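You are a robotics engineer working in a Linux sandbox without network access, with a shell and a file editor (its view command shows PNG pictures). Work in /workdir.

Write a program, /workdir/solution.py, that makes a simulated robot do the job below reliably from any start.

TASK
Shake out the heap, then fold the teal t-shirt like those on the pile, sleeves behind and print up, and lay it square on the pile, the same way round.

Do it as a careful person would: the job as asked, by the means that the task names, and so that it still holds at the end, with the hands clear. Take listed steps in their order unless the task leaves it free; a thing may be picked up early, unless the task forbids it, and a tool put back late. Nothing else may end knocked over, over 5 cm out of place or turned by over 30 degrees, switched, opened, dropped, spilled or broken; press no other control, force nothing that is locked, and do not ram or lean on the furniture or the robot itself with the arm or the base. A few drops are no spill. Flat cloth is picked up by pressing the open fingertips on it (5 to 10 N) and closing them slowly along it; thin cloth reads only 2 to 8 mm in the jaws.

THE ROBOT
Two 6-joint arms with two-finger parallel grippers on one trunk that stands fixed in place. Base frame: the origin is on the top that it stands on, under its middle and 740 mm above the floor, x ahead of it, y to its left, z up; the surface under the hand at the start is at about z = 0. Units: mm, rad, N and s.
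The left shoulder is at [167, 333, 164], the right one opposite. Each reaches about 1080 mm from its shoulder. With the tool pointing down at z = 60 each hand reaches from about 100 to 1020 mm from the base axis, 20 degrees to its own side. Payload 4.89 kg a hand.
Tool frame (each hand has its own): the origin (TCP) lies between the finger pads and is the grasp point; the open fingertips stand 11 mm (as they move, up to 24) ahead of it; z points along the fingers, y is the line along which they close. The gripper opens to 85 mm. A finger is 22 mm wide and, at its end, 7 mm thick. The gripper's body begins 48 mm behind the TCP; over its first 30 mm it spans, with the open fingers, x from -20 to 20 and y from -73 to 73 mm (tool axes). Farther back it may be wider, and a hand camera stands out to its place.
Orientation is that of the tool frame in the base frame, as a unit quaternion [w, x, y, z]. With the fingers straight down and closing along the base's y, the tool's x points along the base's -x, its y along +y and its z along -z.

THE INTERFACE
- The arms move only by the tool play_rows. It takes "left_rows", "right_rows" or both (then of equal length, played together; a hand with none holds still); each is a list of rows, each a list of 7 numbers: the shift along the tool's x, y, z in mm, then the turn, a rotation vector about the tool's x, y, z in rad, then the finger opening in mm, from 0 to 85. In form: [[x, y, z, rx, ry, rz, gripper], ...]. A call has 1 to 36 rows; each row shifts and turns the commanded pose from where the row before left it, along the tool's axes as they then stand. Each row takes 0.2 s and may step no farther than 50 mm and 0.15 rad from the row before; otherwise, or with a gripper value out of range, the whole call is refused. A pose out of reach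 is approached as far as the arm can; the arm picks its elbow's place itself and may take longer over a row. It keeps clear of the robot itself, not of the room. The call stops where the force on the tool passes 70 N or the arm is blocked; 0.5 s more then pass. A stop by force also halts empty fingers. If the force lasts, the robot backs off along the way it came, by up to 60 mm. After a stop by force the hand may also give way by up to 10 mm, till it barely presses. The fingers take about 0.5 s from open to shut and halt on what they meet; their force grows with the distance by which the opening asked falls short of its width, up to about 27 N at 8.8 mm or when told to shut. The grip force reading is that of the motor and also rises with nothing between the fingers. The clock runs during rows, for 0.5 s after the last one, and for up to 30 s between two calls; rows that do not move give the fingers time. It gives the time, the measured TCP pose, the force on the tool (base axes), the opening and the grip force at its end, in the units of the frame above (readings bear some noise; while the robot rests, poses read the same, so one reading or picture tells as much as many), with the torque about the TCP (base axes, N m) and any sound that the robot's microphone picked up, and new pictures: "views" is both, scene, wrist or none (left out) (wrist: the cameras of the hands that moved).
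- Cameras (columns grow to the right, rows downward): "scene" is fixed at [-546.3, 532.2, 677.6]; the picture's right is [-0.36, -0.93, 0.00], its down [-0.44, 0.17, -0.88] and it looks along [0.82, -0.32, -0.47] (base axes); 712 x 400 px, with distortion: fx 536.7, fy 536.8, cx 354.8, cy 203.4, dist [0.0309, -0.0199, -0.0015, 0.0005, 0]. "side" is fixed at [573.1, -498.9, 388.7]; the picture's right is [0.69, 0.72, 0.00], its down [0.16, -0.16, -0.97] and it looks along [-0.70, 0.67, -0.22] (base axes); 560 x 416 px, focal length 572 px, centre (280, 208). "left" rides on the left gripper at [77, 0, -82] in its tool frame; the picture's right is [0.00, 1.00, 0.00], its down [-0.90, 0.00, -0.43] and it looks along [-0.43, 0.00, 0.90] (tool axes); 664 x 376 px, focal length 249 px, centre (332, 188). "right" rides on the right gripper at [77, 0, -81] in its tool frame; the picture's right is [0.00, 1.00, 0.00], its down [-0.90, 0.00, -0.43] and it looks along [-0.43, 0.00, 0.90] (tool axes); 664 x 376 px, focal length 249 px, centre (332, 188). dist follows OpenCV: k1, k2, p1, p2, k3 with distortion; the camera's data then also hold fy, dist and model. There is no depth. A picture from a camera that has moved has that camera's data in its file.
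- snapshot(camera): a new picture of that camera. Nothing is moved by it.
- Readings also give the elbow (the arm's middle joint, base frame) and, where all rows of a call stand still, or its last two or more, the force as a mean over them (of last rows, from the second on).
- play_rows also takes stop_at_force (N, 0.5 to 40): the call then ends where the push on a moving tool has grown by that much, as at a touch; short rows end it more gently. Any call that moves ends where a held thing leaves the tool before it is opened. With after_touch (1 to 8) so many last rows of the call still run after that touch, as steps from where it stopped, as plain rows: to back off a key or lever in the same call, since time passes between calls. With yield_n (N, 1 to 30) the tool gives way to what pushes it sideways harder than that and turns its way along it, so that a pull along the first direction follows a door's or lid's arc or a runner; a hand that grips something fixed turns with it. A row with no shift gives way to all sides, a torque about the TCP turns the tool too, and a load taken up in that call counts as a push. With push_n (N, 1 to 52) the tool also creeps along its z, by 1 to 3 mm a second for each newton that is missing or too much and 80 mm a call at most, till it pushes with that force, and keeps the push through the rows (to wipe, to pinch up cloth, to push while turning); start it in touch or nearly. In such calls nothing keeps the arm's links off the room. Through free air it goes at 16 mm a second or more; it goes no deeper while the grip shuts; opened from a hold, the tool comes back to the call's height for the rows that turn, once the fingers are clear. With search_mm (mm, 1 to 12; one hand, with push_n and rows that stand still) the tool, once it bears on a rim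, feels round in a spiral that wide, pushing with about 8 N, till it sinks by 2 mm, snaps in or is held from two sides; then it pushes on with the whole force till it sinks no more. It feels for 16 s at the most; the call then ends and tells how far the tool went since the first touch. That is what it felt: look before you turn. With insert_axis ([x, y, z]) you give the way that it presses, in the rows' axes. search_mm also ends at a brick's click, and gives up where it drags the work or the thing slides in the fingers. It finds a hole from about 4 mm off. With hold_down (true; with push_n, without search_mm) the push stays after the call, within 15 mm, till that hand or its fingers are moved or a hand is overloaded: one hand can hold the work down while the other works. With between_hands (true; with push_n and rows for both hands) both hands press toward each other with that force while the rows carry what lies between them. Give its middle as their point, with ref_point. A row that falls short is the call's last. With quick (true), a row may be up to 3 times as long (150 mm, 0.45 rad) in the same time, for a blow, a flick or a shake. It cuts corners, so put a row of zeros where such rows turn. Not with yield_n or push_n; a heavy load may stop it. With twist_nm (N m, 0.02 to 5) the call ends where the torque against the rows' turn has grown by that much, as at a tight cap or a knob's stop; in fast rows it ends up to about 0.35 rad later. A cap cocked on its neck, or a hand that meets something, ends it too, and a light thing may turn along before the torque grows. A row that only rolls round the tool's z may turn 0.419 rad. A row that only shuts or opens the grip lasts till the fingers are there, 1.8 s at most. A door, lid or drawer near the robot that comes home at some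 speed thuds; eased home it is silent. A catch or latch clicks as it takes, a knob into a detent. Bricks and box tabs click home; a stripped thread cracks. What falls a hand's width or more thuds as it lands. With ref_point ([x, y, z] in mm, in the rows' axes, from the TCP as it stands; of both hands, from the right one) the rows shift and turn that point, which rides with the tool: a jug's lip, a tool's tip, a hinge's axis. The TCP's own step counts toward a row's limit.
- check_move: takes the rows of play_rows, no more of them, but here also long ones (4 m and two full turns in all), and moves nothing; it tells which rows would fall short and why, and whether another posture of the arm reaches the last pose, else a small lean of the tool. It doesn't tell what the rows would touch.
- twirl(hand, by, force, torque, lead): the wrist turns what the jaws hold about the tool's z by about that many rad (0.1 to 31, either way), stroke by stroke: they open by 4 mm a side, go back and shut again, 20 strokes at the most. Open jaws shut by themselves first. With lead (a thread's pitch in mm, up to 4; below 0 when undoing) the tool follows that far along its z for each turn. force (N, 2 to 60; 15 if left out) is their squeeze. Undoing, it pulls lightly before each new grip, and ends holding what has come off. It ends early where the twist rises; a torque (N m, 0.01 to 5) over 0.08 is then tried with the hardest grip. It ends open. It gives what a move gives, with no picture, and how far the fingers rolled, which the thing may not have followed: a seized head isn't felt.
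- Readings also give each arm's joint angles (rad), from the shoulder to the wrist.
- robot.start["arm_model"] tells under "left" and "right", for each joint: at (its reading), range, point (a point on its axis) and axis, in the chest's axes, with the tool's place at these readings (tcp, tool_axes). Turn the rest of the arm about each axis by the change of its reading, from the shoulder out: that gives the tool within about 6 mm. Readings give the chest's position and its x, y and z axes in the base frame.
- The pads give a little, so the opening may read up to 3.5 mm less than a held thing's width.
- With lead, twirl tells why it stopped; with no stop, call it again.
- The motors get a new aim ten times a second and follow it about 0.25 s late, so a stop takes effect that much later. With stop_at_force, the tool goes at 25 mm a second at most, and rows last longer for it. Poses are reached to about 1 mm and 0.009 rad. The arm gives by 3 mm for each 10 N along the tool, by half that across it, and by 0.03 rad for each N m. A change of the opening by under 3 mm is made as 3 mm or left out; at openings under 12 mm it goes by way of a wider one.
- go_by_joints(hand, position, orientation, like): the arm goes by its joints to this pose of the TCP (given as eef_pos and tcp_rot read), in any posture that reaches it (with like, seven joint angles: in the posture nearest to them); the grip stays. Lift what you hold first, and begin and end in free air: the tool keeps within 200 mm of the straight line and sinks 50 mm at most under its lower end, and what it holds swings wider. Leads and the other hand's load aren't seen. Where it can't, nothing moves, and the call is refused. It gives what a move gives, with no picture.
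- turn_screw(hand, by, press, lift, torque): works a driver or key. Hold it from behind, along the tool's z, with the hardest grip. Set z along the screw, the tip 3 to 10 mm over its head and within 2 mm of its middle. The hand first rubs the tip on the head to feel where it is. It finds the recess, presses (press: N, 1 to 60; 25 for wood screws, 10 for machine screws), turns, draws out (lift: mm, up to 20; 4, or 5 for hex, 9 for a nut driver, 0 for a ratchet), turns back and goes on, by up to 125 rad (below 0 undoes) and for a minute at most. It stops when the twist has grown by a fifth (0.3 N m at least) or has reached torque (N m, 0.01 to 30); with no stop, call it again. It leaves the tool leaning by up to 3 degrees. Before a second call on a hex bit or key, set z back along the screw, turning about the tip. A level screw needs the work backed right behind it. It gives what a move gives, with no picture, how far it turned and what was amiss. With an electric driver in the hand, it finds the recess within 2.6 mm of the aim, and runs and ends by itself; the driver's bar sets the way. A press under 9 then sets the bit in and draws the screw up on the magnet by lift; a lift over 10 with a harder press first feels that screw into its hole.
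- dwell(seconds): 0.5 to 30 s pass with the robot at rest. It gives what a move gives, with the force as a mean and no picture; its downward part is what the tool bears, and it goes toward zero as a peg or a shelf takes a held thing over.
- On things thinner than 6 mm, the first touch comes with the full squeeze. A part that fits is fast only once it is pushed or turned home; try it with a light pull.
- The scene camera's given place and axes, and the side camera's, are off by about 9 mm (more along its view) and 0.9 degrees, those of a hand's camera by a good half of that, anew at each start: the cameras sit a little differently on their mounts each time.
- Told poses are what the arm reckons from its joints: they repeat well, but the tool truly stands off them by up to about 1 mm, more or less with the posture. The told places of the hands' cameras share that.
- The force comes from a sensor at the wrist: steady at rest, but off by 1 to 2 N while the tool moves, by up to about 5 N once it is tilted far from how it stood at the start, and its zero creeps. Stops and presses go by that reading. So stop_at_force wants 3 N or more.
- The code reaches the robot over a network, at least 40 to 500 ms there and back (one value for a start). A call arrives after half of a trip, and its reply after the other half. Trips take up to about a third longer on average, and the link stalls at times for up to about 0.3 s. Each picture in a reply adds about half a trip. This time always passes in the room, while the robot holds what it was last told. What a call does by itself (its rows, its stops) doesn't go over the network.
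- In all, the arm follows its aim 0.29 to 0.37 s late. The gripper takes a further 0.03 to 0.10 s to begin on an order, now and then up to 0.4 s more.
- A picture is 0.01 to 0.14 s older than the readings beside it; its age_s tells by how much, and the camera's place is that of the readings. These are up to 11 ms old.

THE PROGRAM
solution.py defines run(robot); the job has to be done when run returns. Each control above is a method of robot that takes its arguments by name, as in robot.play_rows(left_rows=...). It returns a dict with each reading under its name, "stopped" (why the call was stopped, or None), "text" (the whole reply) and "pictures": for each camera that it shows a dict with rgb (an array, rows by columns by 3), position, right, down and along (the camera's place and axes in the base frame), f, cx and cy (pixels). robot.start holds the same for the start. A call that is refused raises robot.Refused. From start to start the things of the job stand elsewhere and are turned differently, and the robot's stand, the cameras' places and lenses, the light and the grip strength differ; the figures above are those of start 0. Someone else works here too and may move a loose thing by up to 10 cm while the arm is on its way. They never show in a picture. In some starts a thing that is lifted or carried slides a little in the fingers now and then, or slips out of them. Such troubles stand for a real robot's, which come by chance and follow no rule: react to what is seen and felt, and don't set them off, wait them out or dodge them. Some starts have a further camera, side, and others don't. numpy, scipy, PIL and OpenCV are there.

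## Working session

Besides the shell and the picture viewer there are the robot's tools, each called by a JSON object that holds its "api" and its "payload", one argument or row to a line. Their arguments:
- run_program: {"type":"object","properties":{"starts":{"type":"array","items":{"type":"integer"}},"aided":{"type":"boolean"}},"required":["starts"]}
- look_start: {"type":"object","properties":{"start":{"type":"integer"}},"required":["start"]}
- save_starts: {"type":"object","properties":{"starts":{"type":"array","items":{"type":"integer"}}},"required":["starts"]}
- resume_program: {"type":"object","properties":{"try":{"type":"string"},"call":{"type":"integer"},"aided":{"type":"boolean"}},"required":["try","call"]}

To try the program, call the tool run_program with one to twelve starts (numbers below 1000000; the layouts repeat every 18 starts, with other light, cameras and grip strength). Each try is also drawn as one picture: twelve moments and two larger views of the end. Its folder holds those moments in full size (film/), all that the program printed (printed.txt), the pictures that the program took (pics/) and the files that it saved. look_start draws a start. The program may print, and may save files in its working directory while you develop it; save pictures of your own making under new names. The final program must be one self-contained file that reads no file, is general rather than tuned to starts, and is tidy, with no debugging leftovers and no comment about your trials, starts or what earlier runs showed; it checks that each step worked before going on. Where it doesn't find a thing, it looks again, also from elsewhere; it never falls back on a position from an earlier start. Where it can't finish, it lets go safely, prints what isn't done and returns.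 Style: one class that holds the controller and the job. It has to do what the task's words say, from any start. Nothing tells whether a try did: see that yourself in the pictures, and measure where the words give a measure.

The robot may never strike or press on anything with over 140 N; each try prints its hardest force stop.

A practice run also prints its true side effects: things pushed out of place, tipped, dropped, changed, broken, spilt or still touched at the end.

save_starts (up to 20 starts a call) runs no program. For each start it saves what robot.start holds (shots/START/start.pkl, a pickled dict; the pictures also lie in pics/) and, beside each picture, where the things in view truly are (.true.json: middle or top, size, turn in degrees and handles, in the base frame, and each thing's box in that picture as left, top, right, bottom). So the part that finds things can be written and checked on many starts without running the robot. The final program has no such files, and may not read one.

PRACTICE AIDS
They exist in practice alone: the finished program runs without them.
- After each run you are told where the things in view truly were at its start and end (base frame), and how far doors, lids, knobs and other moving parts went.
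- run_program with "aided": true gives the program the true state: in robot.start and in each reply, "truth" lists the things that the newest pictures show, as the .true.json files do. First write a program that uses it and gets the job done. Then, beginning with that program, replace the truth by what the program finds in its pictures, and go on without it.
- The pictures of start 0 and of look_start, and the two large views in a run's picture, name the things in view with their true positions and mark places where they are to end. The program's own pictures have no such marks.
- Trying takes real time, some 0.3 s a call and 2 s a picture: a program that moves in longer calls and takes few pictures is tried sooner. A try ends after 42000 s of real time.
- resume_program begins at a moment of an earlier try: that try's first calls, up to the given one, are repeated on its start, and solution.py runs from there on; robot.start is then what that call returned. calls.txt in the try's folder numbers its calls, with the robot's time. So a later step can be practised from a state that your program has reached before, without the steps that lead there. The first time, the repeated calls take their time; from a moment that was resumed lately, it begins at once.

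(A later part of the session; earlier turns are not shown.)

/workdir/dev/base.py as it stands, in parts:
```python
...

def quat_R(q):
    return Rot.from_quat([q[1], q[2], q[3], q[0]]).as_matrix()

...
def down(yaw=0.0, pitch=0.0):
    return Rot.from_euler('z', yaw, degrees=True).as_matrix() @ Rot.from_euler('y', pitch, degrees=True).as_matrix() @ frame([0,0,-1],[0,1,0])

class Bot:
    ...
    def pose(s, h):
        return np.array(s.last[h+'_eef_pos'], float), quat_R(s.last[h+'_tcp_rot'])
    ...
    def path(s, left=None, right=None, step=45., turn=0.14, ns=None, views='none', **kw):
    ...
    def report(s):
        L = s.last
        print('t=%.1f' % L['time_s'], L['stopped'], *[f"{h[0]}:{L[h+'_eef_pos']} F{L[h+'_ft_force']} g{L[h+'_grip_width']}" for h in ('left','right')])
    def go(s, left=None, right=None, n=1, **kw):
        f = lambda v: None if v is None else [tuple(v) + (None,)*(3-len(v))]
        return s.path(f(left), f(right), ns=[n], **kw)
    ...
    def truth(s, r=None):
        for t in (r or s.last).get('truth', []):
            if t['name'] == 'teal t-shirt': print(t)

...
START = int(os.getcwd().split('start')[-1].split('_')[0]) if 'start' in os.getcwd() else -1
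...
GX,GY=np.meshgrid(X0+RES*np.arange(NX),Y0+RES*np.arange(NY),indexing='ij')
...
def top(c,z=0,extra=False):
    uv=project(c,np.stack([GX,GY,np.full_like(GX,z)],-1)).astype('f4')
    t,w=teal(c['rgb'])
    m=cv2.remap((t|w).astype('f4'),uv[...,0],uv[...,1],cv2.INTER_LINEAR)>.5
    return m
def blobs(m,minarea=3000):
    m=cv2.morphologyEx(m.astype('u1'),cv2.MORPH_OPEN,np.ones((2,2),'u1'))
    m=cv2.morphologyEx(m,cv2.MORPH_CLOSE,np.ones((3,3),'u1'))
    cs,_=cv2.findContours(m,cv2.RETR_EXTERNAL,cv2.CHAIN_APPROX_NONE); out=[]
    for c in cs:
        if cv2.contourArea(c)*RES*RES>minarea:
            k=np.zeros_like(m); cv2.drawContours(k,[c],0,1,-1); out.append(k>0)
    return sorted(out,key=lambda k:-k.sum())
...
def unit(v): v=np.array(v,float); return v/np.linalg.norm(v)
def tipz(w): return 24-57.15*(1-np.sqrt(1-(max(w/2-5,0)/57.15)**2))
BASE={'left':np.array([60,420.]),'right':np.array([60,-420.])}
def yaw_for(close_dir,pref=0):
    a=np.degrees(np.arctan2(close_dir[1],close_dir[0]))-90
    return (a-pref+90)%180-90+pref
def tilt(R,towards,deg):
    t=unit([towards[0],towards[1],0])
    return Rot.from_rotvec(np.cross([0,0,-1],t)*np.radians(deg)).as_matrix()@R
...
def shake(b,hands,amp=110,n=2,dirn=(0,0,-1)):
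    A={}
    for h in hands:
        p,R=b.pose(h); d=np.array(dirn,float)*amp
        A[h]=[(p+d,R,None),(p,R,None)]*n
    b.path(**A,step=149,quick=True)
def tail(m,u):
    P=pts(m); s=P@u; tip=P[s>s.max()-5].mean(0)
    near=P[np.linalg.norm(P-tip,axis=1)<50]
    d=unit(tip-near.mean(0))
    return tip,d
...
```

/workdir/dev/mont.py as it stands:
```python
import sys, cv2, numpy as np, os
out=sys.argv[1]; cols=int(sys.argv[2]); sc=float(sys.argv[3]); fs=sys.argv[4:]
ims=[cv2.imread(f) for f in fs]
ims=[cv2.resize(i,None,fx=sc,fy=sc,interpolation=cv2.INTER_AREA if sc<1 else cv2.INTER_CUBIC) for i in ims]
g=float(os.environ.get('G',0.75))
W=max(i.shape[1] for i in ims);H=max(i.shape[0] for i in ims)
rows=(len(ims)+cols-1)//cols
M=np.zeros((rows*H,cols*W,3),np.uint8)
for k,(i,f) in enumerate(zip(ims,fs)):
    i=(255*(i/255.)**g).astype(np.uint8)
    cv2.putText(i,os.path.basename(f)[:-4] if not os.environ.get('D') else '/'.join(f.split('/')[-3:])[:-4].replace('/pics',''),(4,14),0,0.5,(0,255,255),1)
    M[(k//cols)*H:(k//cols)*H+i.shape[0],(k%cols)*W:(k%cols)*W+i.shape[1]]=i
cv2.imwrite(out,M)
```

```bash
cd /workdir; for s in 0 1 2 4 6 8; do stat -c '%y %n' runs/005_start$s/solution.py runs/005_start$s/pics/001_left.png runs/005_start$s/film.png; done; cat runs/005_start8/calls.txt; grep -v "^[\[{]" runs/005_start1/printed.txt | cut -c1-200 | head -20; ls runs/005_start0/pics/*.png; G=0.7 D=1 python3 dev/mont.py pics/m.png 3 1 $(for s in 0 2 4 6 8; do ls runs/005_start$s/pics/*_right.png | tail -2;  done)
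```

```text
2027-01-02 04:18:14.100292358 +0000 runs/005_start0/solution.py
1970-01-01 00:00:00.000000000 +0000 runs/005_start0/pics/001_left.png
1970-01-01 00:00:00.000000000 +0000 runs/005_start0/film.png
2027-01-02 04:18:14.581060562 +0000 runs/005_start1/solution.py
1970-01-01 00:00:00.000000000 +0000 runs/005_start1/pics/001_left.png
1970-01-01 00:00:00.000000000 +0000 runs/005_start1/film.png
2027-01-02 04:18:14.290605194 +0000 runs/005_start2/solution.py
1970-01-01 00:00:00.000000000 +0000 runs/005_start2/pics/001_left.png
1970-01-01 00:00:00.000000000 +0000 runs/005_start2/film.png
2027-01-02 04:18:14.480950370 +0000 runs/005_start4/solution.py
1970-01-01 00:00:00.000000000 +0000 runs/005_start4/pics/001_left.png
1970-01-01 00:00:00.000000000 +0000 runs/005_start4/film.png
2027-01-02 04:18:13.955839234 +0000 runs/005_start6/solution.py
1970-01-01 00:00:00.000000000 +0000 runs/005_start6/pics/001_left.png
1970-01-01 00:00:00.000000000 +0000 runs/005_start6/film.png
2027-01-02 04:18:13.671138861 +0000 runs/005_start8/solution.py
1970-01-01 00:00:00.000000000 +0000 runs/005_start8/pics/001_left.png
1970-01-01 00:00:00.000000000 +0000 runs/005_start8/film.png
1 1.5 s play_rows
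2 4.2 s play_rows
3 11.5 s play_rows
4 14.8 s play_rows
5 17.0 s play_rows
6 17.4 s snapshot
7 18.2 s snapshot
8 23.0 s play_rows
9 26.0 s play_rows
10 30.0 s play_rows
11 32.8 s play_rows
12 34.6 s play_rows
13 37.5 s play_rows
14 39.5 s play_rows
15 40.0 s snapshot
16 40.8 s snapshot
17 45.0 s play_rows
18 48.0 s play_rows
19 55.3 s play_rows
t=1.3 None l:[379.8, 280.2, 519.8] F[-0.2, 0.6, 0.3] g85.2 r:[380.3, -149.8, 519.6] F[0.4, 0.8, 0.4] g85.2
tip [248.86153846 225.04615385] [0.86381452 0.50380996]
t=3.2 None l:[379.6, 280.2, 520.2] F[-0.3, 1.2, 0.8] g85.2 r:[226.7, 211.4, 69.0] F[0.6, -0.3, 1.1] g60.0
t=7.3 None l:[379.6, 280.1, 520.3] F[-0.4, 0.8, 0.3] g85.2 r:[231.1, 215.9, 33.0] F[-0.7, 0.1, 20.6] g10.0
t=10.2 None l:[428.8, 500.3, 329.9] F[0.0, -0.1, 0.5] g85.2 r:[455.5, 220.3, 709.7] F[-1.7, 0.5, -1.7] g9.2
t=11.9 None l:[428.7, 500.1, 329.9] F[0.2, 0.1, 0.5] g85.2 r:[455.1, 220.7, 709.5] F[-1.7, 1.0, -2.3] g9.2
t=16.3 None l:[470.9, 301.1, 400.1] F[-0.4, 0.9, 0.9] g85.2 r:[470.5, -208.9, 267.9] F[0.9, 0.3, -0.1] g9.2
tail [ 300.33766234 -165.01298701] [-0.05752497  0.99834407] 218.60898113250732
t=18.3 None l:[303.2, -187.5, 75.4] F[0.4, 5.8, 11.5] g61.2 r:[470.4, -209.2, 268.0] F[0.6, 0.6, -0.3] g9.2
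t=19.3 stopped in row 3 (left hand): the force on the tool passed its limit at 140 N (the readings are from after the stop); the commanded pose is now the measured one l:[302.8, -189.0, 63.5] F[0.6, 0
t=20.4 stopped in row 3 (left hand): the arm was blocked (arm near the other arm); the commanded pose is now the measured one l:[302.2, -188.4, 108.0] F[-0.4, 0.4, 0.0] g0.0 r:[470.5, -208.2, 257.0] F
t=22.6 None l:[302.2, -188.1, 106.6] F[0.1, -0.3, -0.2] g0.0 r:[470.6, -208.3, 256.9] F[0.3, 0.2, -0.1] g70.0
t=25.6 None l:[449.8, -21.4, 719.8] F[-0.3, -0.7, -0.9] g0.0 r:[430.2, -300.5, 329.8] F[0.5, -0.1, 0.2] g83.2
t=27.3 None l:[450.2, -21.8, 719.9] F[0.1, -0.5, -0.9] g0.0 r:[430.2, -300.3, 329.9] F[0.6, -0.5, 0.0] g83.2
t=31.6 None l:[468.5, 410.5, 269.9] F[0.3, -0.4, 0.1] g0.0 r:[470.8, -100.8, 400.5] F[0.2, 0.9, -0.5] g83.2
tail [ 297.20454545 -427.43181818] [ 0.03188653 -0.9994915 ] 316.98238348960876
t=33.6 None l:[468.4, 410.5, 269.9] F[0.4, -0.5, -0.1] g0.0 r:[296.0, -406.5, 74.0] F[0.8, -0.6, 5.8] g60.4
t=34.5 None l:[468.4, 410.6, 269.9] F[0.2, -0.5, 0.1] g0.0 r:[297.5, -406.6, 46.4] F[2.8, -1.0, 8.6] g62.8
329.5895354747772
runs/005_start0/pics/000_left.png
runs/005_start0/pics/000_right.png
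runs/005_start0/pics/000_scene.png
runs/005_start0/pics/000_side.png
runs/005_start0/pics/001_left.png
runs/005_start0/pics/001_right.png
runs/005_start0/pics/003_right.png
runs/005_start0/pics/007_scene.png
runs/005_start0/pics/008_side.png
runs/005_start0/pics/009_left.png
runs/005_start0/pics/009_right.png
runs/005_start0/pics/009_scene.png
runs/005_start0/pics/011_left.png
runs/005_start0/pics/018_scene.png
runs/005_start0/pics/019_side.png
runs/005_start0/pics/020_left.png
runs/005_start0/pics/020_right.png
runs/005_start0/pics/020_scene.png
runs/005_start0/pics/022_right.png
```

View /workdir/pics/m.png

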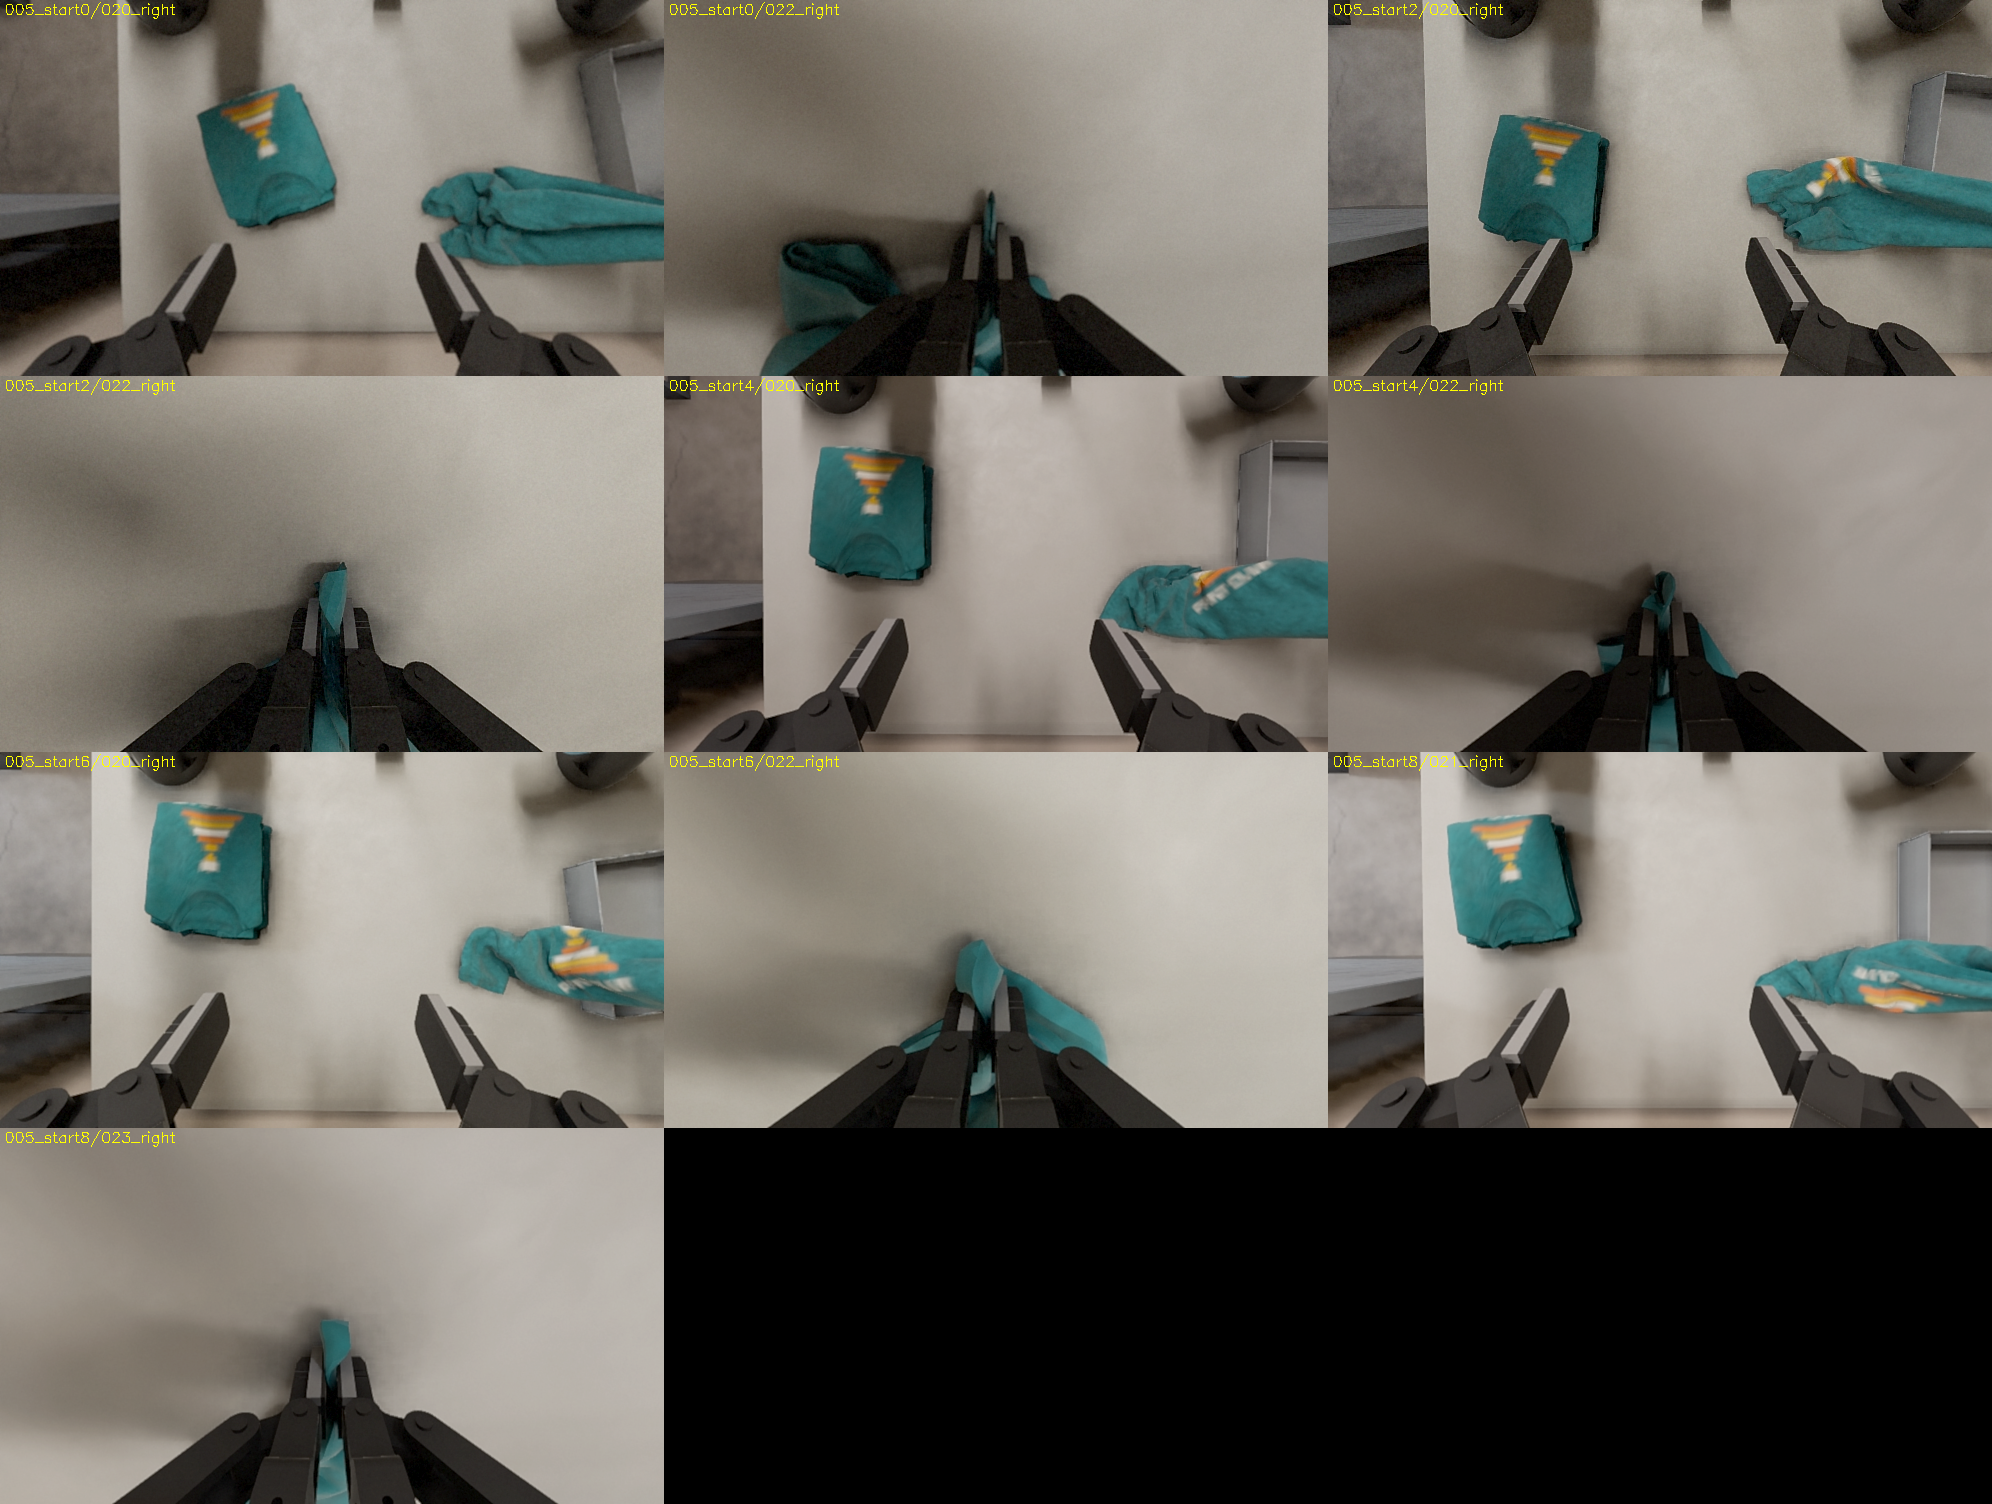

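```bash
cd /workdir; python3 - <<'E'
s=open('dev/base.py').read()
s=s.replace("""        print('t=%.1f' % L['time_s'], L['stopped'], *[f"{h[0]}:{L[h+'_eef_pos']} F{L[h+'_ft_force']} g{L[h+'_grip_width']}" for h in ('left','right')])""",
"""        log('#%d t=%.1f' % (s.r._n, L['time_s']), L['stopped'], *[f"{h[0]}:{L[h+'_eef_pos']} F{L[h+'_ft_force']} g{L[h+'_grip_width']}" for h in ('left','right')], [l for l in L['text'].split('\\n') if 'reach' in l or 'sound' in l or 'left the' in l])""")
s=s.replace("if t['name'] == 'teal t-shirt': print(t)","if t['name'] == 'teal t-shirt': log('   T',t['own_corners'],t['neck'],t['lies_open'],t['top_z']); return t")
s=s.replace("def quat_R","def log(*a):\n    with open('log.txt','a') as f: print(*a,file=f)\n\ndef quat_R")
open('dev/base.py','w').write(s)
E
cat > dev/e4.py <<'E'
Q=dict(step=120,turn=.35,quick=True)
HANDS=('left','right')
def pinch(b,spec,w=55,press=1.0,hover=70,views='none',var=0):
    b.path(**{h:[([*xy,hover],R,w)] for h,(xy,R) in spec.items()},**Q)
    A={}
    for h,(xy,R) in spec.items():
        if var==0:
            A[h]=[([*xy,35],R,w),([*xy,tipz(w)-press+1.5],R,w),([*xy,tipz(w)-press],R,w),([*xy,24-press],R,0),([*xy,24-press+1.5],R,0),([*xy,24-press+3],R,0)]
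        else:
            A[h]=[([*xy,35],R,w),([*xy,tipz(w)-press],R,w),([*xy,tipz(w)-press+1.6],R,w*.55),([*xy,tipz(w)-press+3.2],R,w*.27),([*xy,24-press+.5],R,0),([*xy,24-press+2],R,0)]
    b.path(**A,ns=[1]*6,views=views)
def stretch(b,force=4,n=6):
    (pl,Rl),(pr,Rr)=b.pose('left'),b.pose('right'); u=unit(pl-pr)
    b.path(left=[(pl+u*n*15,Rl,0)],right=[(pr-u*n*15,Rr,0)],ns=[n],stop_at_force=force)
    d=np.linalg.norm(b.pose('left')[0]-b.pose('right')[0]); log('stretched',d); return d
def yaw_of(R): return np.degrees(np.arctan2(-R[0,1],R[1,1]))
def overview(b):
    b.path(left=[(b.pose('left')[0]+[0,0,120],None,85),([400,270,480],down(0,22),85)],right=[(b.pose('right')[0]+[0,0,120],None,85),([400,-10,480],down(0,22),85)],views='wrist',**Q)
    return b.truth()
def two_lay(b,d0,sgn,L,yc=130,yaws=None):
    (pl,Rl),(pr,Rr)=b.pose('left'),b.pose('right')
    rot=np.degrees(np.arctan2(*(pl-pr)[1::-1]))-90
    Rl,Rr=down(yaw_of(Rl)-rot),down(yaw_of(Rr)-rot)
    if yaws: Rl,Rr=down(yaws[0]),down(yaws[1])
    xc=420; H=L+60; x0=xc-sgn*L*0.55; x1=xc+sgn*L*0.5
    b.path(left=[([pl[0],pl[1],max(pl[2],150)],None,0),([xc,yc+d0/2,H],Rl,0)],right=[([pr[0],pr[1],max(pr[2],150)],None,0),([xc,yc-d0/2,H],Rr,0)],step=80,turn=.3,quick=True)
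    d=stretch(b)-8
    f=lambda x,z:(([x,yc+d/2,z],Rl,0),([x,yc-d/2,z],Rr,0))
    P=[f(xc,H),f(xc,H-90),f(xc,H),f(xc,H-90),f(xc,H)]
    b.path(left=[p[0] for p in P],right=[p[1] for p in P],step=149,quick=True,views='scene'); b.truth()
    P=[f(x0,H),f(x0,H-50),f(x1-sgn*90,70),f(x1,32)]
    b.path(left=[p[0] for p in P],right=[p[1] for p in P],step=60,quick=True)
    b.path(left=[(None,None,45),(b.pose('left')[0]+[0,0,30],None,45)],right=[(None,None,45),(b.pose('right')[0]+[0,0,30],None,45)])
def run(robot):
    b = Bot(robot); T=time.time(); var=START%2
    b.go(left=([380, 280, 520], down(0, 25)), right=([380, -150, 520], down(0, 25)), views='wrist',**Q)
    P=b.last['pictures']
    m=top(P['left'],5)&top(P['right'],5)&(GY<450)&(GY>-450)
    B=blobs(m); heap=max(B,key=lambda k:GY[k].mean())
    pile=cv2.dilate((blobs(top(P['right'],5)&~heap&(GY<0)&(GX<700)&(GY>-520))[0]|blobs(top(P['left'],5)&~heap&(GY<0)&(GX<700)&(GY>-520))[0]).astype('u1'),np.ones((11,11),'u1'))>0
    tip,d=tail(heap,unit([1,[0,0.6,-0.6][START//2%3]]))
    H,O='right','left'
    pinch(b,{H:(tip-18*d,down(yaw_for([-d[1],d[0]],30)))},var=var); b.truth()
    for rnd in range(2):
        s=1 if H=='right' else -1
        p,R=b.pose(H)
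        hi=np.array([450,130+s*170,580.]); Rh=tilt(down(45*s),hi[:2]-BASE[H],20)
        away=([430,100+s*430,330],down(-40*s),85)
        if rnd==0:
            b.path(**{H:[([p[0]+60,p[1],250],R,0),([400,hi[1]-80,520],Rh,0),(hi,Rh,0)],O:[away,away,away]},step=90,turn=.3,quick=True)
        else:
            po,Ro=b.pose(O)
            b.path(**{H:[([p[0],p[1],120],R,0)],O:[(po+[0,0,-40],Ro,70)]},step=90,turn=.3,quick=True)
            b.path(**{H:[([450,130,450],down(30*s),0),(hi,Rh,0)],O:[([430,100+s*400,350],down(0),85),away]},step=90,turn=.3,quick=True)
        shake(b,[H],amp=90)
        b.path(**{H:[([470,130-s*180,170],down(65*s),0),([470,130-s*260,170],down(65*s),0)],O:[([470,100+s*400,400],down(0,10),85),([500,100+s*200,400],down(0,25),85)]},step=60,turn=.2,quick=True,views='wrist'); b.truth()
        m=top(b.last['pictures'][O],3)&(GY<600)&(GY>-450)&(GX>150)&~pile
        B=blobs(m); k=max(B,key=lambda k:(k&(np.abs(GY-100)<100)).sum())
        tip,d=tail(k,np.array([0,s*1.])); log('tail',tip,d,time.time()-T)
        pinch(b,{O:(tip-18*d,down(yaw_for([-d[1],d[0]],-70*s)))},var=var); b.truth()
        H,O=O,H
    d0=np.linalg.norm(b.pose('left')[0]-b.pose('right')[0])
    two_lay(b,d0,1,330,yaws=(-90,90))
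    for rnd in range(2):
        t=overview(b); C=np.array(t['own_corners'])[:,:2]; cen=np.array(t['centre'][:2])
        pair=C[2:] if rnd==0 else C[:2]
        pair=pair[np.argsort(-pair[:,1])]
        spec={}
        for h,c in zip(HANDS,pair):
            d=unit(c-cen); spec[h]=(c-18*d,down(yaw_for([-d[1],d[0]],-50 if h=='left' else 50)))
        d0=np.linalg.norm(spec['left'][0]-spec['right'][0])
        if d0<150: print('too near'); return
        b.path(**{h:[([*spec[h][0],200],spec[h][1],55)] for h in HANDS},**Q)
        pinch(b,spec,var=var)
        if b.last['stopped']: print('stopped'); return
        two_lay(b,max(d0-10,330 if rnd==0 else 200),1 if rnd==0 else -1,380 if rnd==0 else 420)
    overview(b)
    print(time.time()-T)
E
cat dev/base.py dev/e4.py > solution.py
```

```text
(no output)
```

{"api": "run_program", "payload": {
  "starts": [2,4,5,6,7,8,9,11,12,13,16,17],
  "aided": true
}}

```text
start 2: the program ran to its end; ended at 50 s after 20 calls; force stops 1, the hardest at 84 N; side effects: none; picture: runs/006_start2/film.png
truly, at the start (base frame, mm): teal t-shirt middle [194.0, 60.0, 35.0], its own corners (two of the hem, then the upper outer ends) [[113.0, 65.0, 2.0], [189.0, 83.0, 1.0], [211.0, -38.0, 1.0], [133.0, 133.0, 3.0]], the middle of its top edge [285.0, 7.0, 2.0], 17% lying open; boxed spool middle [660.0, 852.0, 315.0], turned 0.0 degrees; boxed spool middle [490.0, 850.0, 315.0], turned 0.0 degrees; boxed spool middle [405.0, 857.0, 315.0], turned 0.0 degrees; folded teal t-shirt middle [429.0, -318.0, 52.0], turned -101.0 degrees; folded teal t-shirt middle [438.0, -329.0, 31.0], turned -99.0 degrees; washing tub middle [394.0, 498.0, 30.0], turned -7.0 degrees; boxed spool middle [320.0, 853.0, 315.0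], turned 0.0 degrees; folded teal t-shirt middle [433.0, -323.0, 10.0], turned -102.0 degrees
truly, at the end (base frame, mm): teal t-shirt middle [381.0, -214.0, 33.0], its own corners (two of the hem, then the upper outer ends) [[442.0, -278.0, 64.0], [423.0, -230.0, 21.0], [383.0, -210.0, 1.0], [237.0, -247.0, 5.0]], the middle of its top edge [305.0, -158.0, 2.0], 30% lying open
too near

start 4: the program ran to its end; ended at 70 s after 29 calls; force stops 0; side effects: none; picture: runs/006_start4/film.png
truly, at the start (base frame, mm): teal t-shirt middle [176.0, 40.0, 35.0], its own corners (two of the hem, then the upper outer ends) [[257.0, 35.0, 2.0], [181.0, 17.0, 1.0], [159.0, 138.0, 1.0], [237.0, -33.0, 3.0]], the middle of its top edge [85.0, 93.0, 2.0], 17% lying open; folded teal t-shirt middle [344.0, -334.0, 52.0], turned -94.0 degrees; washing tub middle [364.0, 486.0, 30.0], turned -1.0 degrees; folded teal t-shirt middle [353.0, -339.0, 31.0], turned -93.0 degrees; folded teal t-shirt middle [347.0, -335.0, 10.0], turned -96.0 degrees
truly, at the end (base frame, mm): teal t-shirt middle [289.0, 406.0, 43.0], its own corners (two of the hem, then the upper outer ends) [[220.0, 448.0, 71.0], [266.0, 514.0, 6.0], [275.0, 436.0, 43.0], [270.0, 329.0, 1.0]], the middle of its top edge [260.0, 374.0, 57.0], 19% lying open
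too near

start 5: the program ran to its end; ended at 51 s after 23 calls; force stops 1, the hardest at 117 N; side effects: club tee is still touched; picture: runs/006_start5/film.png
truly, at the start (base frame, mm): teal t-shirt middle [176.0, 40.0, 35.0], its own corners (two of the hem, then the upper outer ends) [[257.0, 35.0, 2.0], [181.0, 17.0, 1.0], [159.0, 138.0, 1.0], [237.0, -33.0, 3.0]], the middle of its top edge [85.0, 93.0, 2.0], 17% lying open; washing tub middle [337.0, 472.0, 30.0], turned 9.0 degrees; folded teal t-shirt middle [372.0, -346.0, 52.0], turned -90.0 degrees; folded teal t-shirt middle [384.0, -346.0, 31.0], turned -89.0 degrees; folded teal t-shirt middle [375.0, -343.0, 10.0], turned -91.0 degrees
truly, at the end (base frame, mm): teal t-shirt middle [227.0, 47.0, 19.0], its own corners (two of the hem, then the upper outer ends) [[198.0, 111.0, 1.0], [192.0, 270.0, 4.0], [250.0, 219.0, 2.0], [219.0, -220.0, 7.0]], the middle of its top edge [244.0, -17.0, 2.0], 27% lying open; folded teal t-shirt middle [375.0, -343.0, 10.0], turned -91.0 degrees; folded teal t-shirt middle [372.0, -346.0, 52.0], turned -90.0 degrees; folded teal t-shirt middle [384.0, -346.0, 31.0], turned -89.0 degrees; washing tub middle [337.0, 472.0, 30.0], turned 9.0 degrees
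stopped

start 6: the program ran to its end; ended at 71 s after 29 calls; force stops 0; side effects: none; picture: runs/006_start6/film.png
truly, at the start (base frame, mm): teal t-shirt middle [176.0, 40.0, 35.0], its own corners (two of the hem, then the upper outer ends) [[257.0, 35.0, 2.0], [181.0, 17.0, 1.0], [159.0, 138.0, 1.0], [237.0, -33.0, 3.0]], the middle of its top edge [85.0, 93.0, 2.0], 17% lying open; washing tub middle [416.0, 493.0, 30.0], turned 9.0 degrees; boxed spool middle [490.0, 850.0, 315.0], turned 0.0 degrees; boxed spool middle [660.0, 852.0, 315.0], turned 0.0 degrees; folded teal t-shirt middle [315.0, -322.0, 52.0], turned -94.0 degrees
truly, at the end (base frame, mm): teal t-shirt middle [578.0, 186.0, 16.0], its own corners (two of the hem, then the upper outer ends) [[544.0, 308.0, 12.0], [551.0, 395.0, 29.0], [601.0, 297.0, 21.0], [612.0, -28.0, 1.0]], the middle of its top edge [469.0, 96.0, 7.0], 36% lying open
too near

start 7: the program ran to its end; ended at 84 s after 38 calls; force stops 1, the hardest at 81 N; side effects: none; picture: runs/006_start7/film.png
truly, at the start (base frame, mm): teal t-shirt middle [176.0, 140.0, 35.0], its own corners (two of the hem, then the upper outer ends) [[257.0, 135.0, 2.0], [181.0, 117.0, 1.0], [160.0, 238.0, 1.0], [237.0, 67.0, 3.0]], the middle of its top edge [85.0, 193.0, 2.0], 17% lying open; washing tub middle [411.0, 600.0, 30.0], turned -5.0 degrees; boxed spool middle [490.0, 950.0, 315.0], turned 0.0 degrees; boxed spool middle [405.0, 957.0, 315.0], turned 0.0 degrees; boxed spool middle [320.0, 953.0, 315.0], turned 0.0 degrees
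truly, at the end (base frame, mm): teal t-shirt middle [634.0, 125.0, 21.0], its own corners (two of the hem, then the upper outer ends) [[731.0, 91.0, 7.0], [637.0, 251.0, 48.0], [614.0, 302.0, 1.0], [608.0, -70.0, 8.0]], the middle of its top edge [592.0, 113.0, 2.0], 29% lying open
1240.202571630478

start 8: the program ran to its end; ended at 58 s after 20 calls; force stops 0; side effects: none; picture: runs/006_start8/film.png
truly, at the start (base frame, mm): teal t-shirt middle [194.0, 60.0, 35.0], its own corners (two of the hem, then the upper outer ends) [[113.0, 65.0, 2.0], [189.0, 83.0, 1.0], [211.0, -38.0, 1.0], [133.0, 133.0, 3.0]], the middle of its top edge [285.0, 7.0, 2.0], 17% lying open; washing tub middle [391.0, 487.0, 30.0], turned 1.0 degrees; boxed spool middle [490.0, 850.0, 315.0], turned 0.0 degrees; boxed spool middle [405.0, 857.0, 315.0], turned 0.0 degrees; boxed spool middle [320.0, 853.0, 315.0], turned 0.0 degrees; boxed spool middle [660.0, 852.0, 315.0], turned 0.0 degrees
truly, at the end (base frame, mm): teal t-shirt middle [482.0, -227.0, 23.0], its own corners (two of the hem, then the upper outer ends) [[327.0, -266.0, 2.0], [399.0, -256.0, 41.0], [460.0, -216.0, 1.0], [327.0, -182.0, 1.0]], the middle of its top edge [561.0, -233.0, 1.0], 20% lying open
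too near

start 9: the program ran to its end; ended at 69 s after 29 calls; force stops 0; side effects: none; picture: runs/006_start9/film.png
truly, at the start (base frame, mm): teal t-shirt middle [176.0, 40.0, 35.0], its own corners (two of the hem, then the upper outer ends) [[257.0, 35.0, 2.0], [181.0, 17.0, 1.0], [159.0, 138.0, 1.0], [237.0, -33.0, 3.0]], the middle of its top edge [85.0, 93.0, 2.0], 17% lying open; washing tub middle [397.0, 485.0, 30.0], turned -2.0 degrees; boxed spool middle [490.0, 850.0, 315.0], turned 0.0 degrees
truly, at the end (base frame, mm): teal t-shirt middle [311.0, 353.0, 31.0], its own corners (two of the hem, then the upper outer ends) [[419.0, 151.0, 12.0], [384.0, 297.0, 35.0], [153.0, 491.0, 1.0], [417.0, 275.0, 5.0]], the middle of its top edge [270.0, 406.0, 49.0], 28% lying open
too near

start 11: the program ran to its end; ended at 71 s after 29 calls; force stops 0; side effects: none; picture: runs/006_start11/film.png
truly, at the start (base frame, mm): teal t-shirt middle [176.0, 140.0, 35.0], its own corners (two of the hem, then the upper outer ends) [[257.0, 135.0, 2.0], [181.0, 117.0, 1.0], [159.0, 238.0, 1.0], [237.0, 67.0, 3.0]], the middle of its top edge [85.0, 193.0, 2.0], 17% lying open; washing tub middle [409.0, 612.0, 30.0], turned 0.0 degrees; folded teal t-shirt middle [290.0, -273.0, 52.0], turned -90.0 degrees; folded teal t-shirt middle [302.0, -273.0, 31.0], turned -89.0 degrees
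truly, at the end (base frame, mm): teal t-shirt middle [235.0, -108.0, 37.0], its own corners (two of the hem, then the upper outer ends) [[291.0, -166.0, 16.0], [371.0, -53.0, 2.0], [169.0, -49.0, 1.0], [258.0, -177.0, 62.0]], the middle of its top edge [220.0, -147.0, 22.0], 19% lying open
too near

start 12: the program ran to its end; ended at 93 s after 38 calls; force stops 0; side effects: none; picture: runs/006_start12/film.png
truly, at the start (base frame, mm): teal t-shirt middle [194.0, 110.0, 35.0], its own corners (two of the hem, then the upper outer ends) [[113.0, 115.0, 2.0], [189.0, 133.0, 1.0], [211.0, 12.0, 1.0], [133.0, 183.0, 3.0]], the middle of its top edge [285.0, 57.0, 2.0], 17% lying open; washing tub middle [409.0, 533.0, 30.0], turned -12.0 degrees; boxed spool middle [405.0, 908.0, 315.0], turned 0.0 degrees; boxed spool middle [320.0, 904.0, 315.0], turned 0.0 degrees
truly, at the end (base frame, mm): teal t-shirt middle [638.0, -2.0, 21.0], its own corners (two of the hem, then the upper outer ends) [[582.0, 193.0, 2.0], [644.0, 29.0, 2.0], [625.0, -151.0, 1.0], [558.0, 119.0, 6.0]], the middle of its top edge [612.0, 8.0, 1.0], 27% lying open
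1175.3923625946045

start 13: the program ran to its end; ended at 49 s after 23 calls; force stops 1, the hardest at 86 N; side effects: club tee is still touched; picture: runs/006_start13/film.png
truly, at the start (base frame, mm): teal t-shirt middle [194.0, 60.0, 35.0], its own corners (two of the hem, then the upper outer ends) [[113.0, 65.0, 2.0], [189.0, 83.0, 1.0], [211.0, -38.0, 1.0], [133.0, 133.0, 3.0]], the middle of its top edge [285.0, 7.0, 2.0], 17% lying open; washing tub middle [381.0, 520.0, 30.0], turned -4.0 degrees; boxed spool middle [490.0, 850.0, 315.0], turned 0.0 degrees; boxed spool middle [660.0, 852.0, 315.0], turned 0.0 degrees; folded teal t-shirt middle [312.0, -374.0, 52.0], turned -88.0 degrees; boxed spool middle [405.0, 857.0, 315.0], turned 0.0 degrees; folded teal t-shirt middle [326.0, -372.0, 31.0], turned -87.0 degrees; folded teal t-shirt middle [317.0, -369.0, 10.0], turned -90.0 degrees
truly, at the end (base frame, mm): teal t-shirt middle [237.0, -2.0, 13.0], its own corners (two of the hem, then the upper outer ends) [[243.0, 299.0, 2.0], [239.0, 94.0, 1.0], [283.0, -201.0, 17.0], [223.0, 78.0, 1.0]], the middle of its top edge [192.0, -161.0, 4.0], 31% lying open; folded teal t-shirt middle [317.0, -369.0, 10.0], turned -90.0 degrees; folded teal t-shirt middle [312.0, -374.0, 52.0], turned -88.0 degrees; folded teal t-shirt middle [326.0, -372.0, 31.0], turned -87.0 degrees
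stopped

start 16: the program ran to its end; ended at 85 s after 38 calls; force stops 0; side effects: none; picture: runs/006_start16/film.png
truly, at the start (base frame, mm): teal t-shirt middle [194.0, 60.0, 35.0], its own corners (two of the hem, then the upper outer ends) [[113.0, 65.0, 2.0], [189.0, 83.0, 1.0], [211.0, -38.0, 1.0], [133.0, 133.0, 3.0]], the middle of its top edge [285.0, 7.0, 2.0], 17% lying open; washing tub middle [362.0, 497.0, 30.0], turned 14.0 degrees; folded teal t-shirt middle [313.0, -284.0, 52.0], turned -81.0 degrees; folded teal t-shirt middle [325.0, -279.0, 31.0], turned -80.0 degrees; folded teal t-shirt middle [319.0, -274.0, 10.0], turned -82.0 degrees
truly, at the end (base frame, mm): teal t-shirt middle [627.0, 100.0, 27.0], its own corners (two of the hem, then the upper outer ends) [[719.0, 206.0, 2.0], [657.0, -20.0, 56.0], [644.0, -16.0, 20.0], [639.0, 286.0, 1.0]], the middle of its top edge [529.0, 66.0, 8.0], 20% lying open
1276.0906870365143

start 17: the program ran to its end; ended at 100 s after 38 calls; force stops 1, the hardest at 88 N; side effects: none; picture: runs/006_start17/film.png
truly, at the start (base frame, mm): teal t-shirt middle [194.0, 160.0, 35.0], its own corners (two of the hem, then the upper outer ends) [[113.0, 165.0, 2.0], [189.0, 183.0, 1.0], [211.0, 62.0, 1.0], [133.0, 233.0, 3.0]], the middle of its top edge [285.0, 107.0, 2.0], 17% lying open; washing tub middle [401.0, 588.0, 30.0], turned -17.0 degrees; folded teal t-shirt middle [265.0, -257.0, 52.0], turned -80.0 degrees; folded teal t-shirt middle [277.0, -252.0, 31.0], turned -79.0 degrees; folded teal t-shirt middle [271.0, -247.0, 10.0], turned -82.0 degrees
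truly, at the end (base frame, mm): teal t-shirt middle [235.0, 60.0, 15.0], its own corners (two of the hem, then the upper outer ends) [[285.0, 308.0, 2.0], [280.0, 130.0, 34.0], [214.0, -128.0, 42.0], [258.0, 148.0, 35.0]], the middle of its top edge [148.0, 11.0, 2.0], 34% lying open
1193.8054299354553
```

```bash
cd /workdir; cut -c1-230 runs/006_start12/log.txt | head -42; for s in 2 4 5 6 7 8 9 11 12 13 16 17; do echo == $s $(grep stretched runs/006_start$s/log.txt|cut -c10-15); grep -B1 -A1 -m1 stretched runs/006_start$s/log.txt | grep -o "g[0-9.]\+ " | tr -d '\n'; grep "limit\|blocked\|left the" runs/006_start$s/log.txt | cut -c1-130; done
```

```text
#2 t=1.4 None l:[379.5, 279.7, 520.4] F[-0.8, 0.2, -0.3] g85.2 r:[379.9, -150.6, 520.3] F[-1.2, -1.5, 0.8] g85.2 []
#3 t=3.8 None l:[379.6, 280.1, 520.1] F[-0.8, -0.4, -0.8] g85.2 r:[266.0, 66.7, 69.1] F[1.1, 0.0, 0.6] g55.2 []
#4 t=5.8 None l:[379.7, 279.4, 520.1] F[-1.0, 0.2, -0.2] g85.2 r:[271.7, 71.9, 29.5] F[0.7, 1.3, 10.9] g16.4 []
   T [[113.0, 115.0, 2.0], [190.0, 132.0, 1.0], [212.0, 13.0, 1.0], [136.0, 184.0, 3.0]] [283.0, 57.0, 2.0] 0.17 118.0
#5 t=8.7 None l:[430.2, 529.6, 329.4] F[-0.1, -0.1, 0.1] g85.2 r:[422.1, 260.8, 542.7] F[0.0, 0.3, -0.7] g7.2 ['right hand out of reach, approached as far as the arm can: row 9 (row 9: joint 3 at its end (1 is at the shoulder); sh
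#6 t=12.7 None l:[430.2, 530.0, 329.3] F[-0.5, 0.1, 0.0] g85.2 r:[422.8, 261.4, 542.0] F[0.5, 0.7, -0.4] g7.2 []
#7 t=17.3 None l:[500.0, 301.5, 400.7] F[-0.7, 0.2, -1.0] g85.2 r:[469.5, -129.6, 169.8] F[0.7, 0.0, -0.8] g7.2 []
   T [[363.0, 89.0, 2.0], [406.0, -20.0, 19.0], [499.0, -124.0, 78.0], [468.0, -25.0, 20.0]] [480.0, -118.0, 136.0] 0.25 165.0
tail [378.42857143  99.23809524] [-0.20840118  0.97804343] 375.94373297691345
#8 t=19.4 None l:[381.7, 82.1, 69.5] F[-0.2, 0.1, 0.8] g55.2 r:[469.4, -129.7, 169.8] F[0.9, 0.2, -0.9] g7.2 []
#9 t=21.5 None l:[382.4, 80.9, 26.2] F[-1.0, -0.4, 1.9] g7.6 r:[469.5, -129.6, 169.9] F[0.8, 0.6, -0.6] g7.2 []
   T [[379.0, 102.0, 1.0], [406.0, -21.0, 20.0], [499.0, -124.0, 78.0], [468.0, -25.0, 20.0]] [480.0, -118.0, 137.0] 0.23 165.0
#10 t=23.6 None l:[382.3, 79.5, 119.0] F[-0.7, -0.1, -0.6] g4.8 r:[469.6, -129.7, 129.8] F[0.2, 0.0, 1.3] g70.4 []
#11 t=26.1 None l:[450.9, -40.1, 580.3] F[-0.1, 0.0, -0.7] g4.8 r:[430.8, -330.1, 329.5] F[1.0, 0.6, 0.1] g85.2 []
#12 t=27.8 None l:[451.2, -40.2, 580.8] F[0.4, -0.1, -1.2] g4.8 r:[430.9, -330.1, 329.4] F[0.6, 0.1, 0.3] g85.2 []
#13 t=32.3 None l:[470.0, 390.7, 170.3] F[-0.4, -0.7, -0.1] g4.8 r:[500.5, -100.9, 399.6] F[-1.2, -1.5, 1.2] g85.2 []
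   T [[463.0, 413.0, 144.0], [436.0, 216.0, 2.0], [508.0, -87.0, 7.0], [451.0, 112.0, 44.0]] [504.0, 31.0, 2.0] 0.32 168.0
tail [517.21052632 -77.63157895] [ 0.34331364 -0.93922082] 639.9024746417999
#14 t=34.8 None l:[470.0, 390.8, 170.4] F[-0.6, -0.5, -0.5] g4.8 r:[511.2, -60.0, 70.7] F[0.7, 0.3, 0.3] g55.6 []
#15 t=37.5 None l:[470.0, 390.8, 170.4] F[-0.4, -0.5, -0.1] g4.8 r:[511.4, -60.4, 26.5] F[-0.3, -0.6, 3.8] g3.2 []
   T [[463.0, 414.0, 144.0], [436.0, 217.0, 2.0], [522.0, -87.0, 8.0], [452.0, 112.0, 44.0]] [505.0, 31.0, 2.0] 0.31 168.0
#16 t=40.4 None l:[419.3, 366.8, 389.3] F[0.4, -0.2, -0.9] g4.4 r:[418.8, -106.2, 388.6] F[0.7, -0.6, -0.2] g3.2 []
#17 t=43.8 stopped in row 5 (right hand): the force on the tool changed by as much as was asked; the commanded pose now lies on the row's line, as far along as the tool got l:[419.7, 418.8, 389.0] F[-0.1, -2.2, -0.5] g4.4 r:[419.0
stretched 576.801473645829
#18 t=45.7 None l:[419.6, 415.2, 390.0] F[-0.6, -2.4, -1.1] g4.4 r:[419.6, -155.3, 390.2] F[0.5, 2.5, -0.1] g3.2 []
   T [[423.0, 439.0, 364.0], [429.0, 171.0, 192.0], [420.0, -184.0, 371.0], [395.0, 248.0, 74.0]] [411.0, -10.0, 161.0] 0.12 394.0
#19 t=48.0 None l:[238.5, 415.1, 355.1] F[0.0, -2.3, -0.6] g4.4 r:[239.5, -153.9, 340.0] F[-0.1, 1.9, 0.3] g3.2 ["left hand out of reach, approached as far as the arm can: row 5 (row 5: the arm would meet the robot's body; short b
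#20 t=49.5 None l:[238.7, 415.1, 385.4] F[-0.7, 0.0, -0.2] g44.4 r:[239.1, -153.7, 369.8] F[0.4, 0.0, 0.3] g45.6 []
#21 t=51.9 None l:[401.2, 271.2, 479.8] F[-0.9, 0.2, -0.3] g85.2 r:[399.3, -9.7, 479.4] F[-1.5, -1.8, 0.3] g85.2 []
   T [[316.0, 386.0, 2.0], [235.0, 161.0, 10.0], [231.0, -169.0, 2.0], [195.0, 246.0, 5.0]] [222.0, -9.0, 2.0] 0.26 54.0
#22 t=54.1 None l:[200.0, 229.5, 200.2] F[-0.1, 0.6, 0.2] g55.6 r:[231.7, -150.4, 200.8] F[0.8, 0.7, 1.4] g54.8 []
#23 t=55.4 None l:[200.3, 228.6, 70.3] F[-0.2, 0.3, 0.1] g55.6 r:[230.6, -151.1, 69.9] F[0.9, 0.5, 1.7] g54.8 []
#24 t=56.4 None l:[201.4, 228.4, 42.3] F[-0.1, 0.2, 0.2] g55.6 r:[231.2, -151.5, 34.2] F[0.3, 1.0, 0.7] g54.8 ["left hand out of reach, approached as far as the arm can: row 1 (row 1: the arm would meet the robot's body; short by 
#25 t=58.9 None l:[417.2, 318.2, 439.9] F[-0.2, 0.0, 0.1] g0.0 r:[420.6, -56.4, 440.2] F[-0.1, -0.1, 0.9] g0.0 []
#26 t=63.3 None l:[416.1, 407.6, 439.8] F[-0.3, 0.5, 0.3] g0.0 r:[421.6, -145.9, 440.6] F[0.6, 0.5, 1.2] g0.0 []
stretched 553.5279035423598
#27 t=65.4 None l:[420.6, 402.3, 440.3] F[-0.2, -0.3, 0.1] g0.0 r:[420.5, -143.1, 440.4] F[0.1, 0.3, -0.1] g0.0 []
   T [[315.0, 387.0, 2.0], [233.0, 161.0, 11.0], [231.0, -169.0, 2.0], [187.0, 243.0, 5.0]] [222.0, -9.0, 2.0] 0.27 52.0
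#28 t=68.2 None l:[210.3, 404.1, 409.3] F[-0.1, 0.0, 0.2] g0.0 r:[211.1, -143.6, 388.9] F[1.1, -0.5, 1.4] g0.0 ["left hand out of reach, approached as far as the arm can: row 5 (row 5: the arm would meet the robot's body; short by
#29 t=69.9 None l:[210.2, 403.9, 439.1] F[0.1, 0.7, 0.1] g44.8 r:[210.9, -143.8, 419.1] F[0.6, 0.8, 0.9] g45.6 []
#30 t=73.0 None l:[399.5, 269.4, 480.3] F[-0.8, 0.1, -0.9] g84.8 r:[399.7, -9.7, 480.0] F[-0.3, -2.1, 1.0] g85.2 []
   T [[315.0, 387.0, 2.0], [233.0, 161.0, 11.0], [231.0, -169.0, 2.0], [187.0, 243.0, 5.0]] [222.0, -9.0, 2.0] 0.27 52.0
== 2 778.9
g0.0 g7.2 g0.0 g7.2 #19 t=46.2 stopped in row 14 (right hand): the force on the tool passed its limit at 84 N (the readings are from after the stop); 
== 4 545.9 509.6
g3.2 g5.6 g3.2 g5.6 #25 t=57.1 stopped in row 8 (right hand): the held thing left the tool; the commanded pose is now the measured one l:[418.4, 296.2
== 5 582.2
g3.9 g3.9 g3.9 g3.9 #24 t=51.1 stopped in row 4 (left hand): the force on the tool passed its limit at 117 N (the readings are from after the stop); t
== 6 571.6 332.3
g3.6 g3.6 g3.6 g3.6 == 7 549.9 307.8 275.7
g2.3 g3.6 g2.3 g3.6 #15 t=33.7 stopped in row 4 (right hand): the force on the tool passed its limit at 81 N (the readings are from after the stop); t
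== 8 849.7
g0.0 g6.5 g0.0 g6.5 == 9 590.4 509.1
g2.8 g0.3 g2.8 g0.3 #17 t=41.0 stopped in row 5 (right hand): the held thing left the tool; the commanded pose is now the measured one l:[421.4, 424.6
== 11 542.9 538.0
g6.0 g3.6 g6.0 g3.6 == 12 576.8 553.5 263.5
g4.4 g3.2 g4.4 g3.2 == 13 550.2
g3.5 g5.6 g3.5 g5.6 #24 t=49.5 stopped in row 4 (right hand): the force on the tool passed its limit at 86 N (the readings are from after the stop); t
== 16 531.4 363.9 233.9
g3.6 g6.8 g3.6 g6.8 == 17 485.9 534.2 368.5
g4.8 g5.2 g4.8 g5.2 #9 t=22.9 stopped in row 4 (left hand): the force on the tool passed its limit at 88 N (the readings are from after the stop); the
#34 t=84.0 stopped in row 4 (right hand): the held thing left the tool; the commanded pose is now the measured one l:[314.3, 278.0
```

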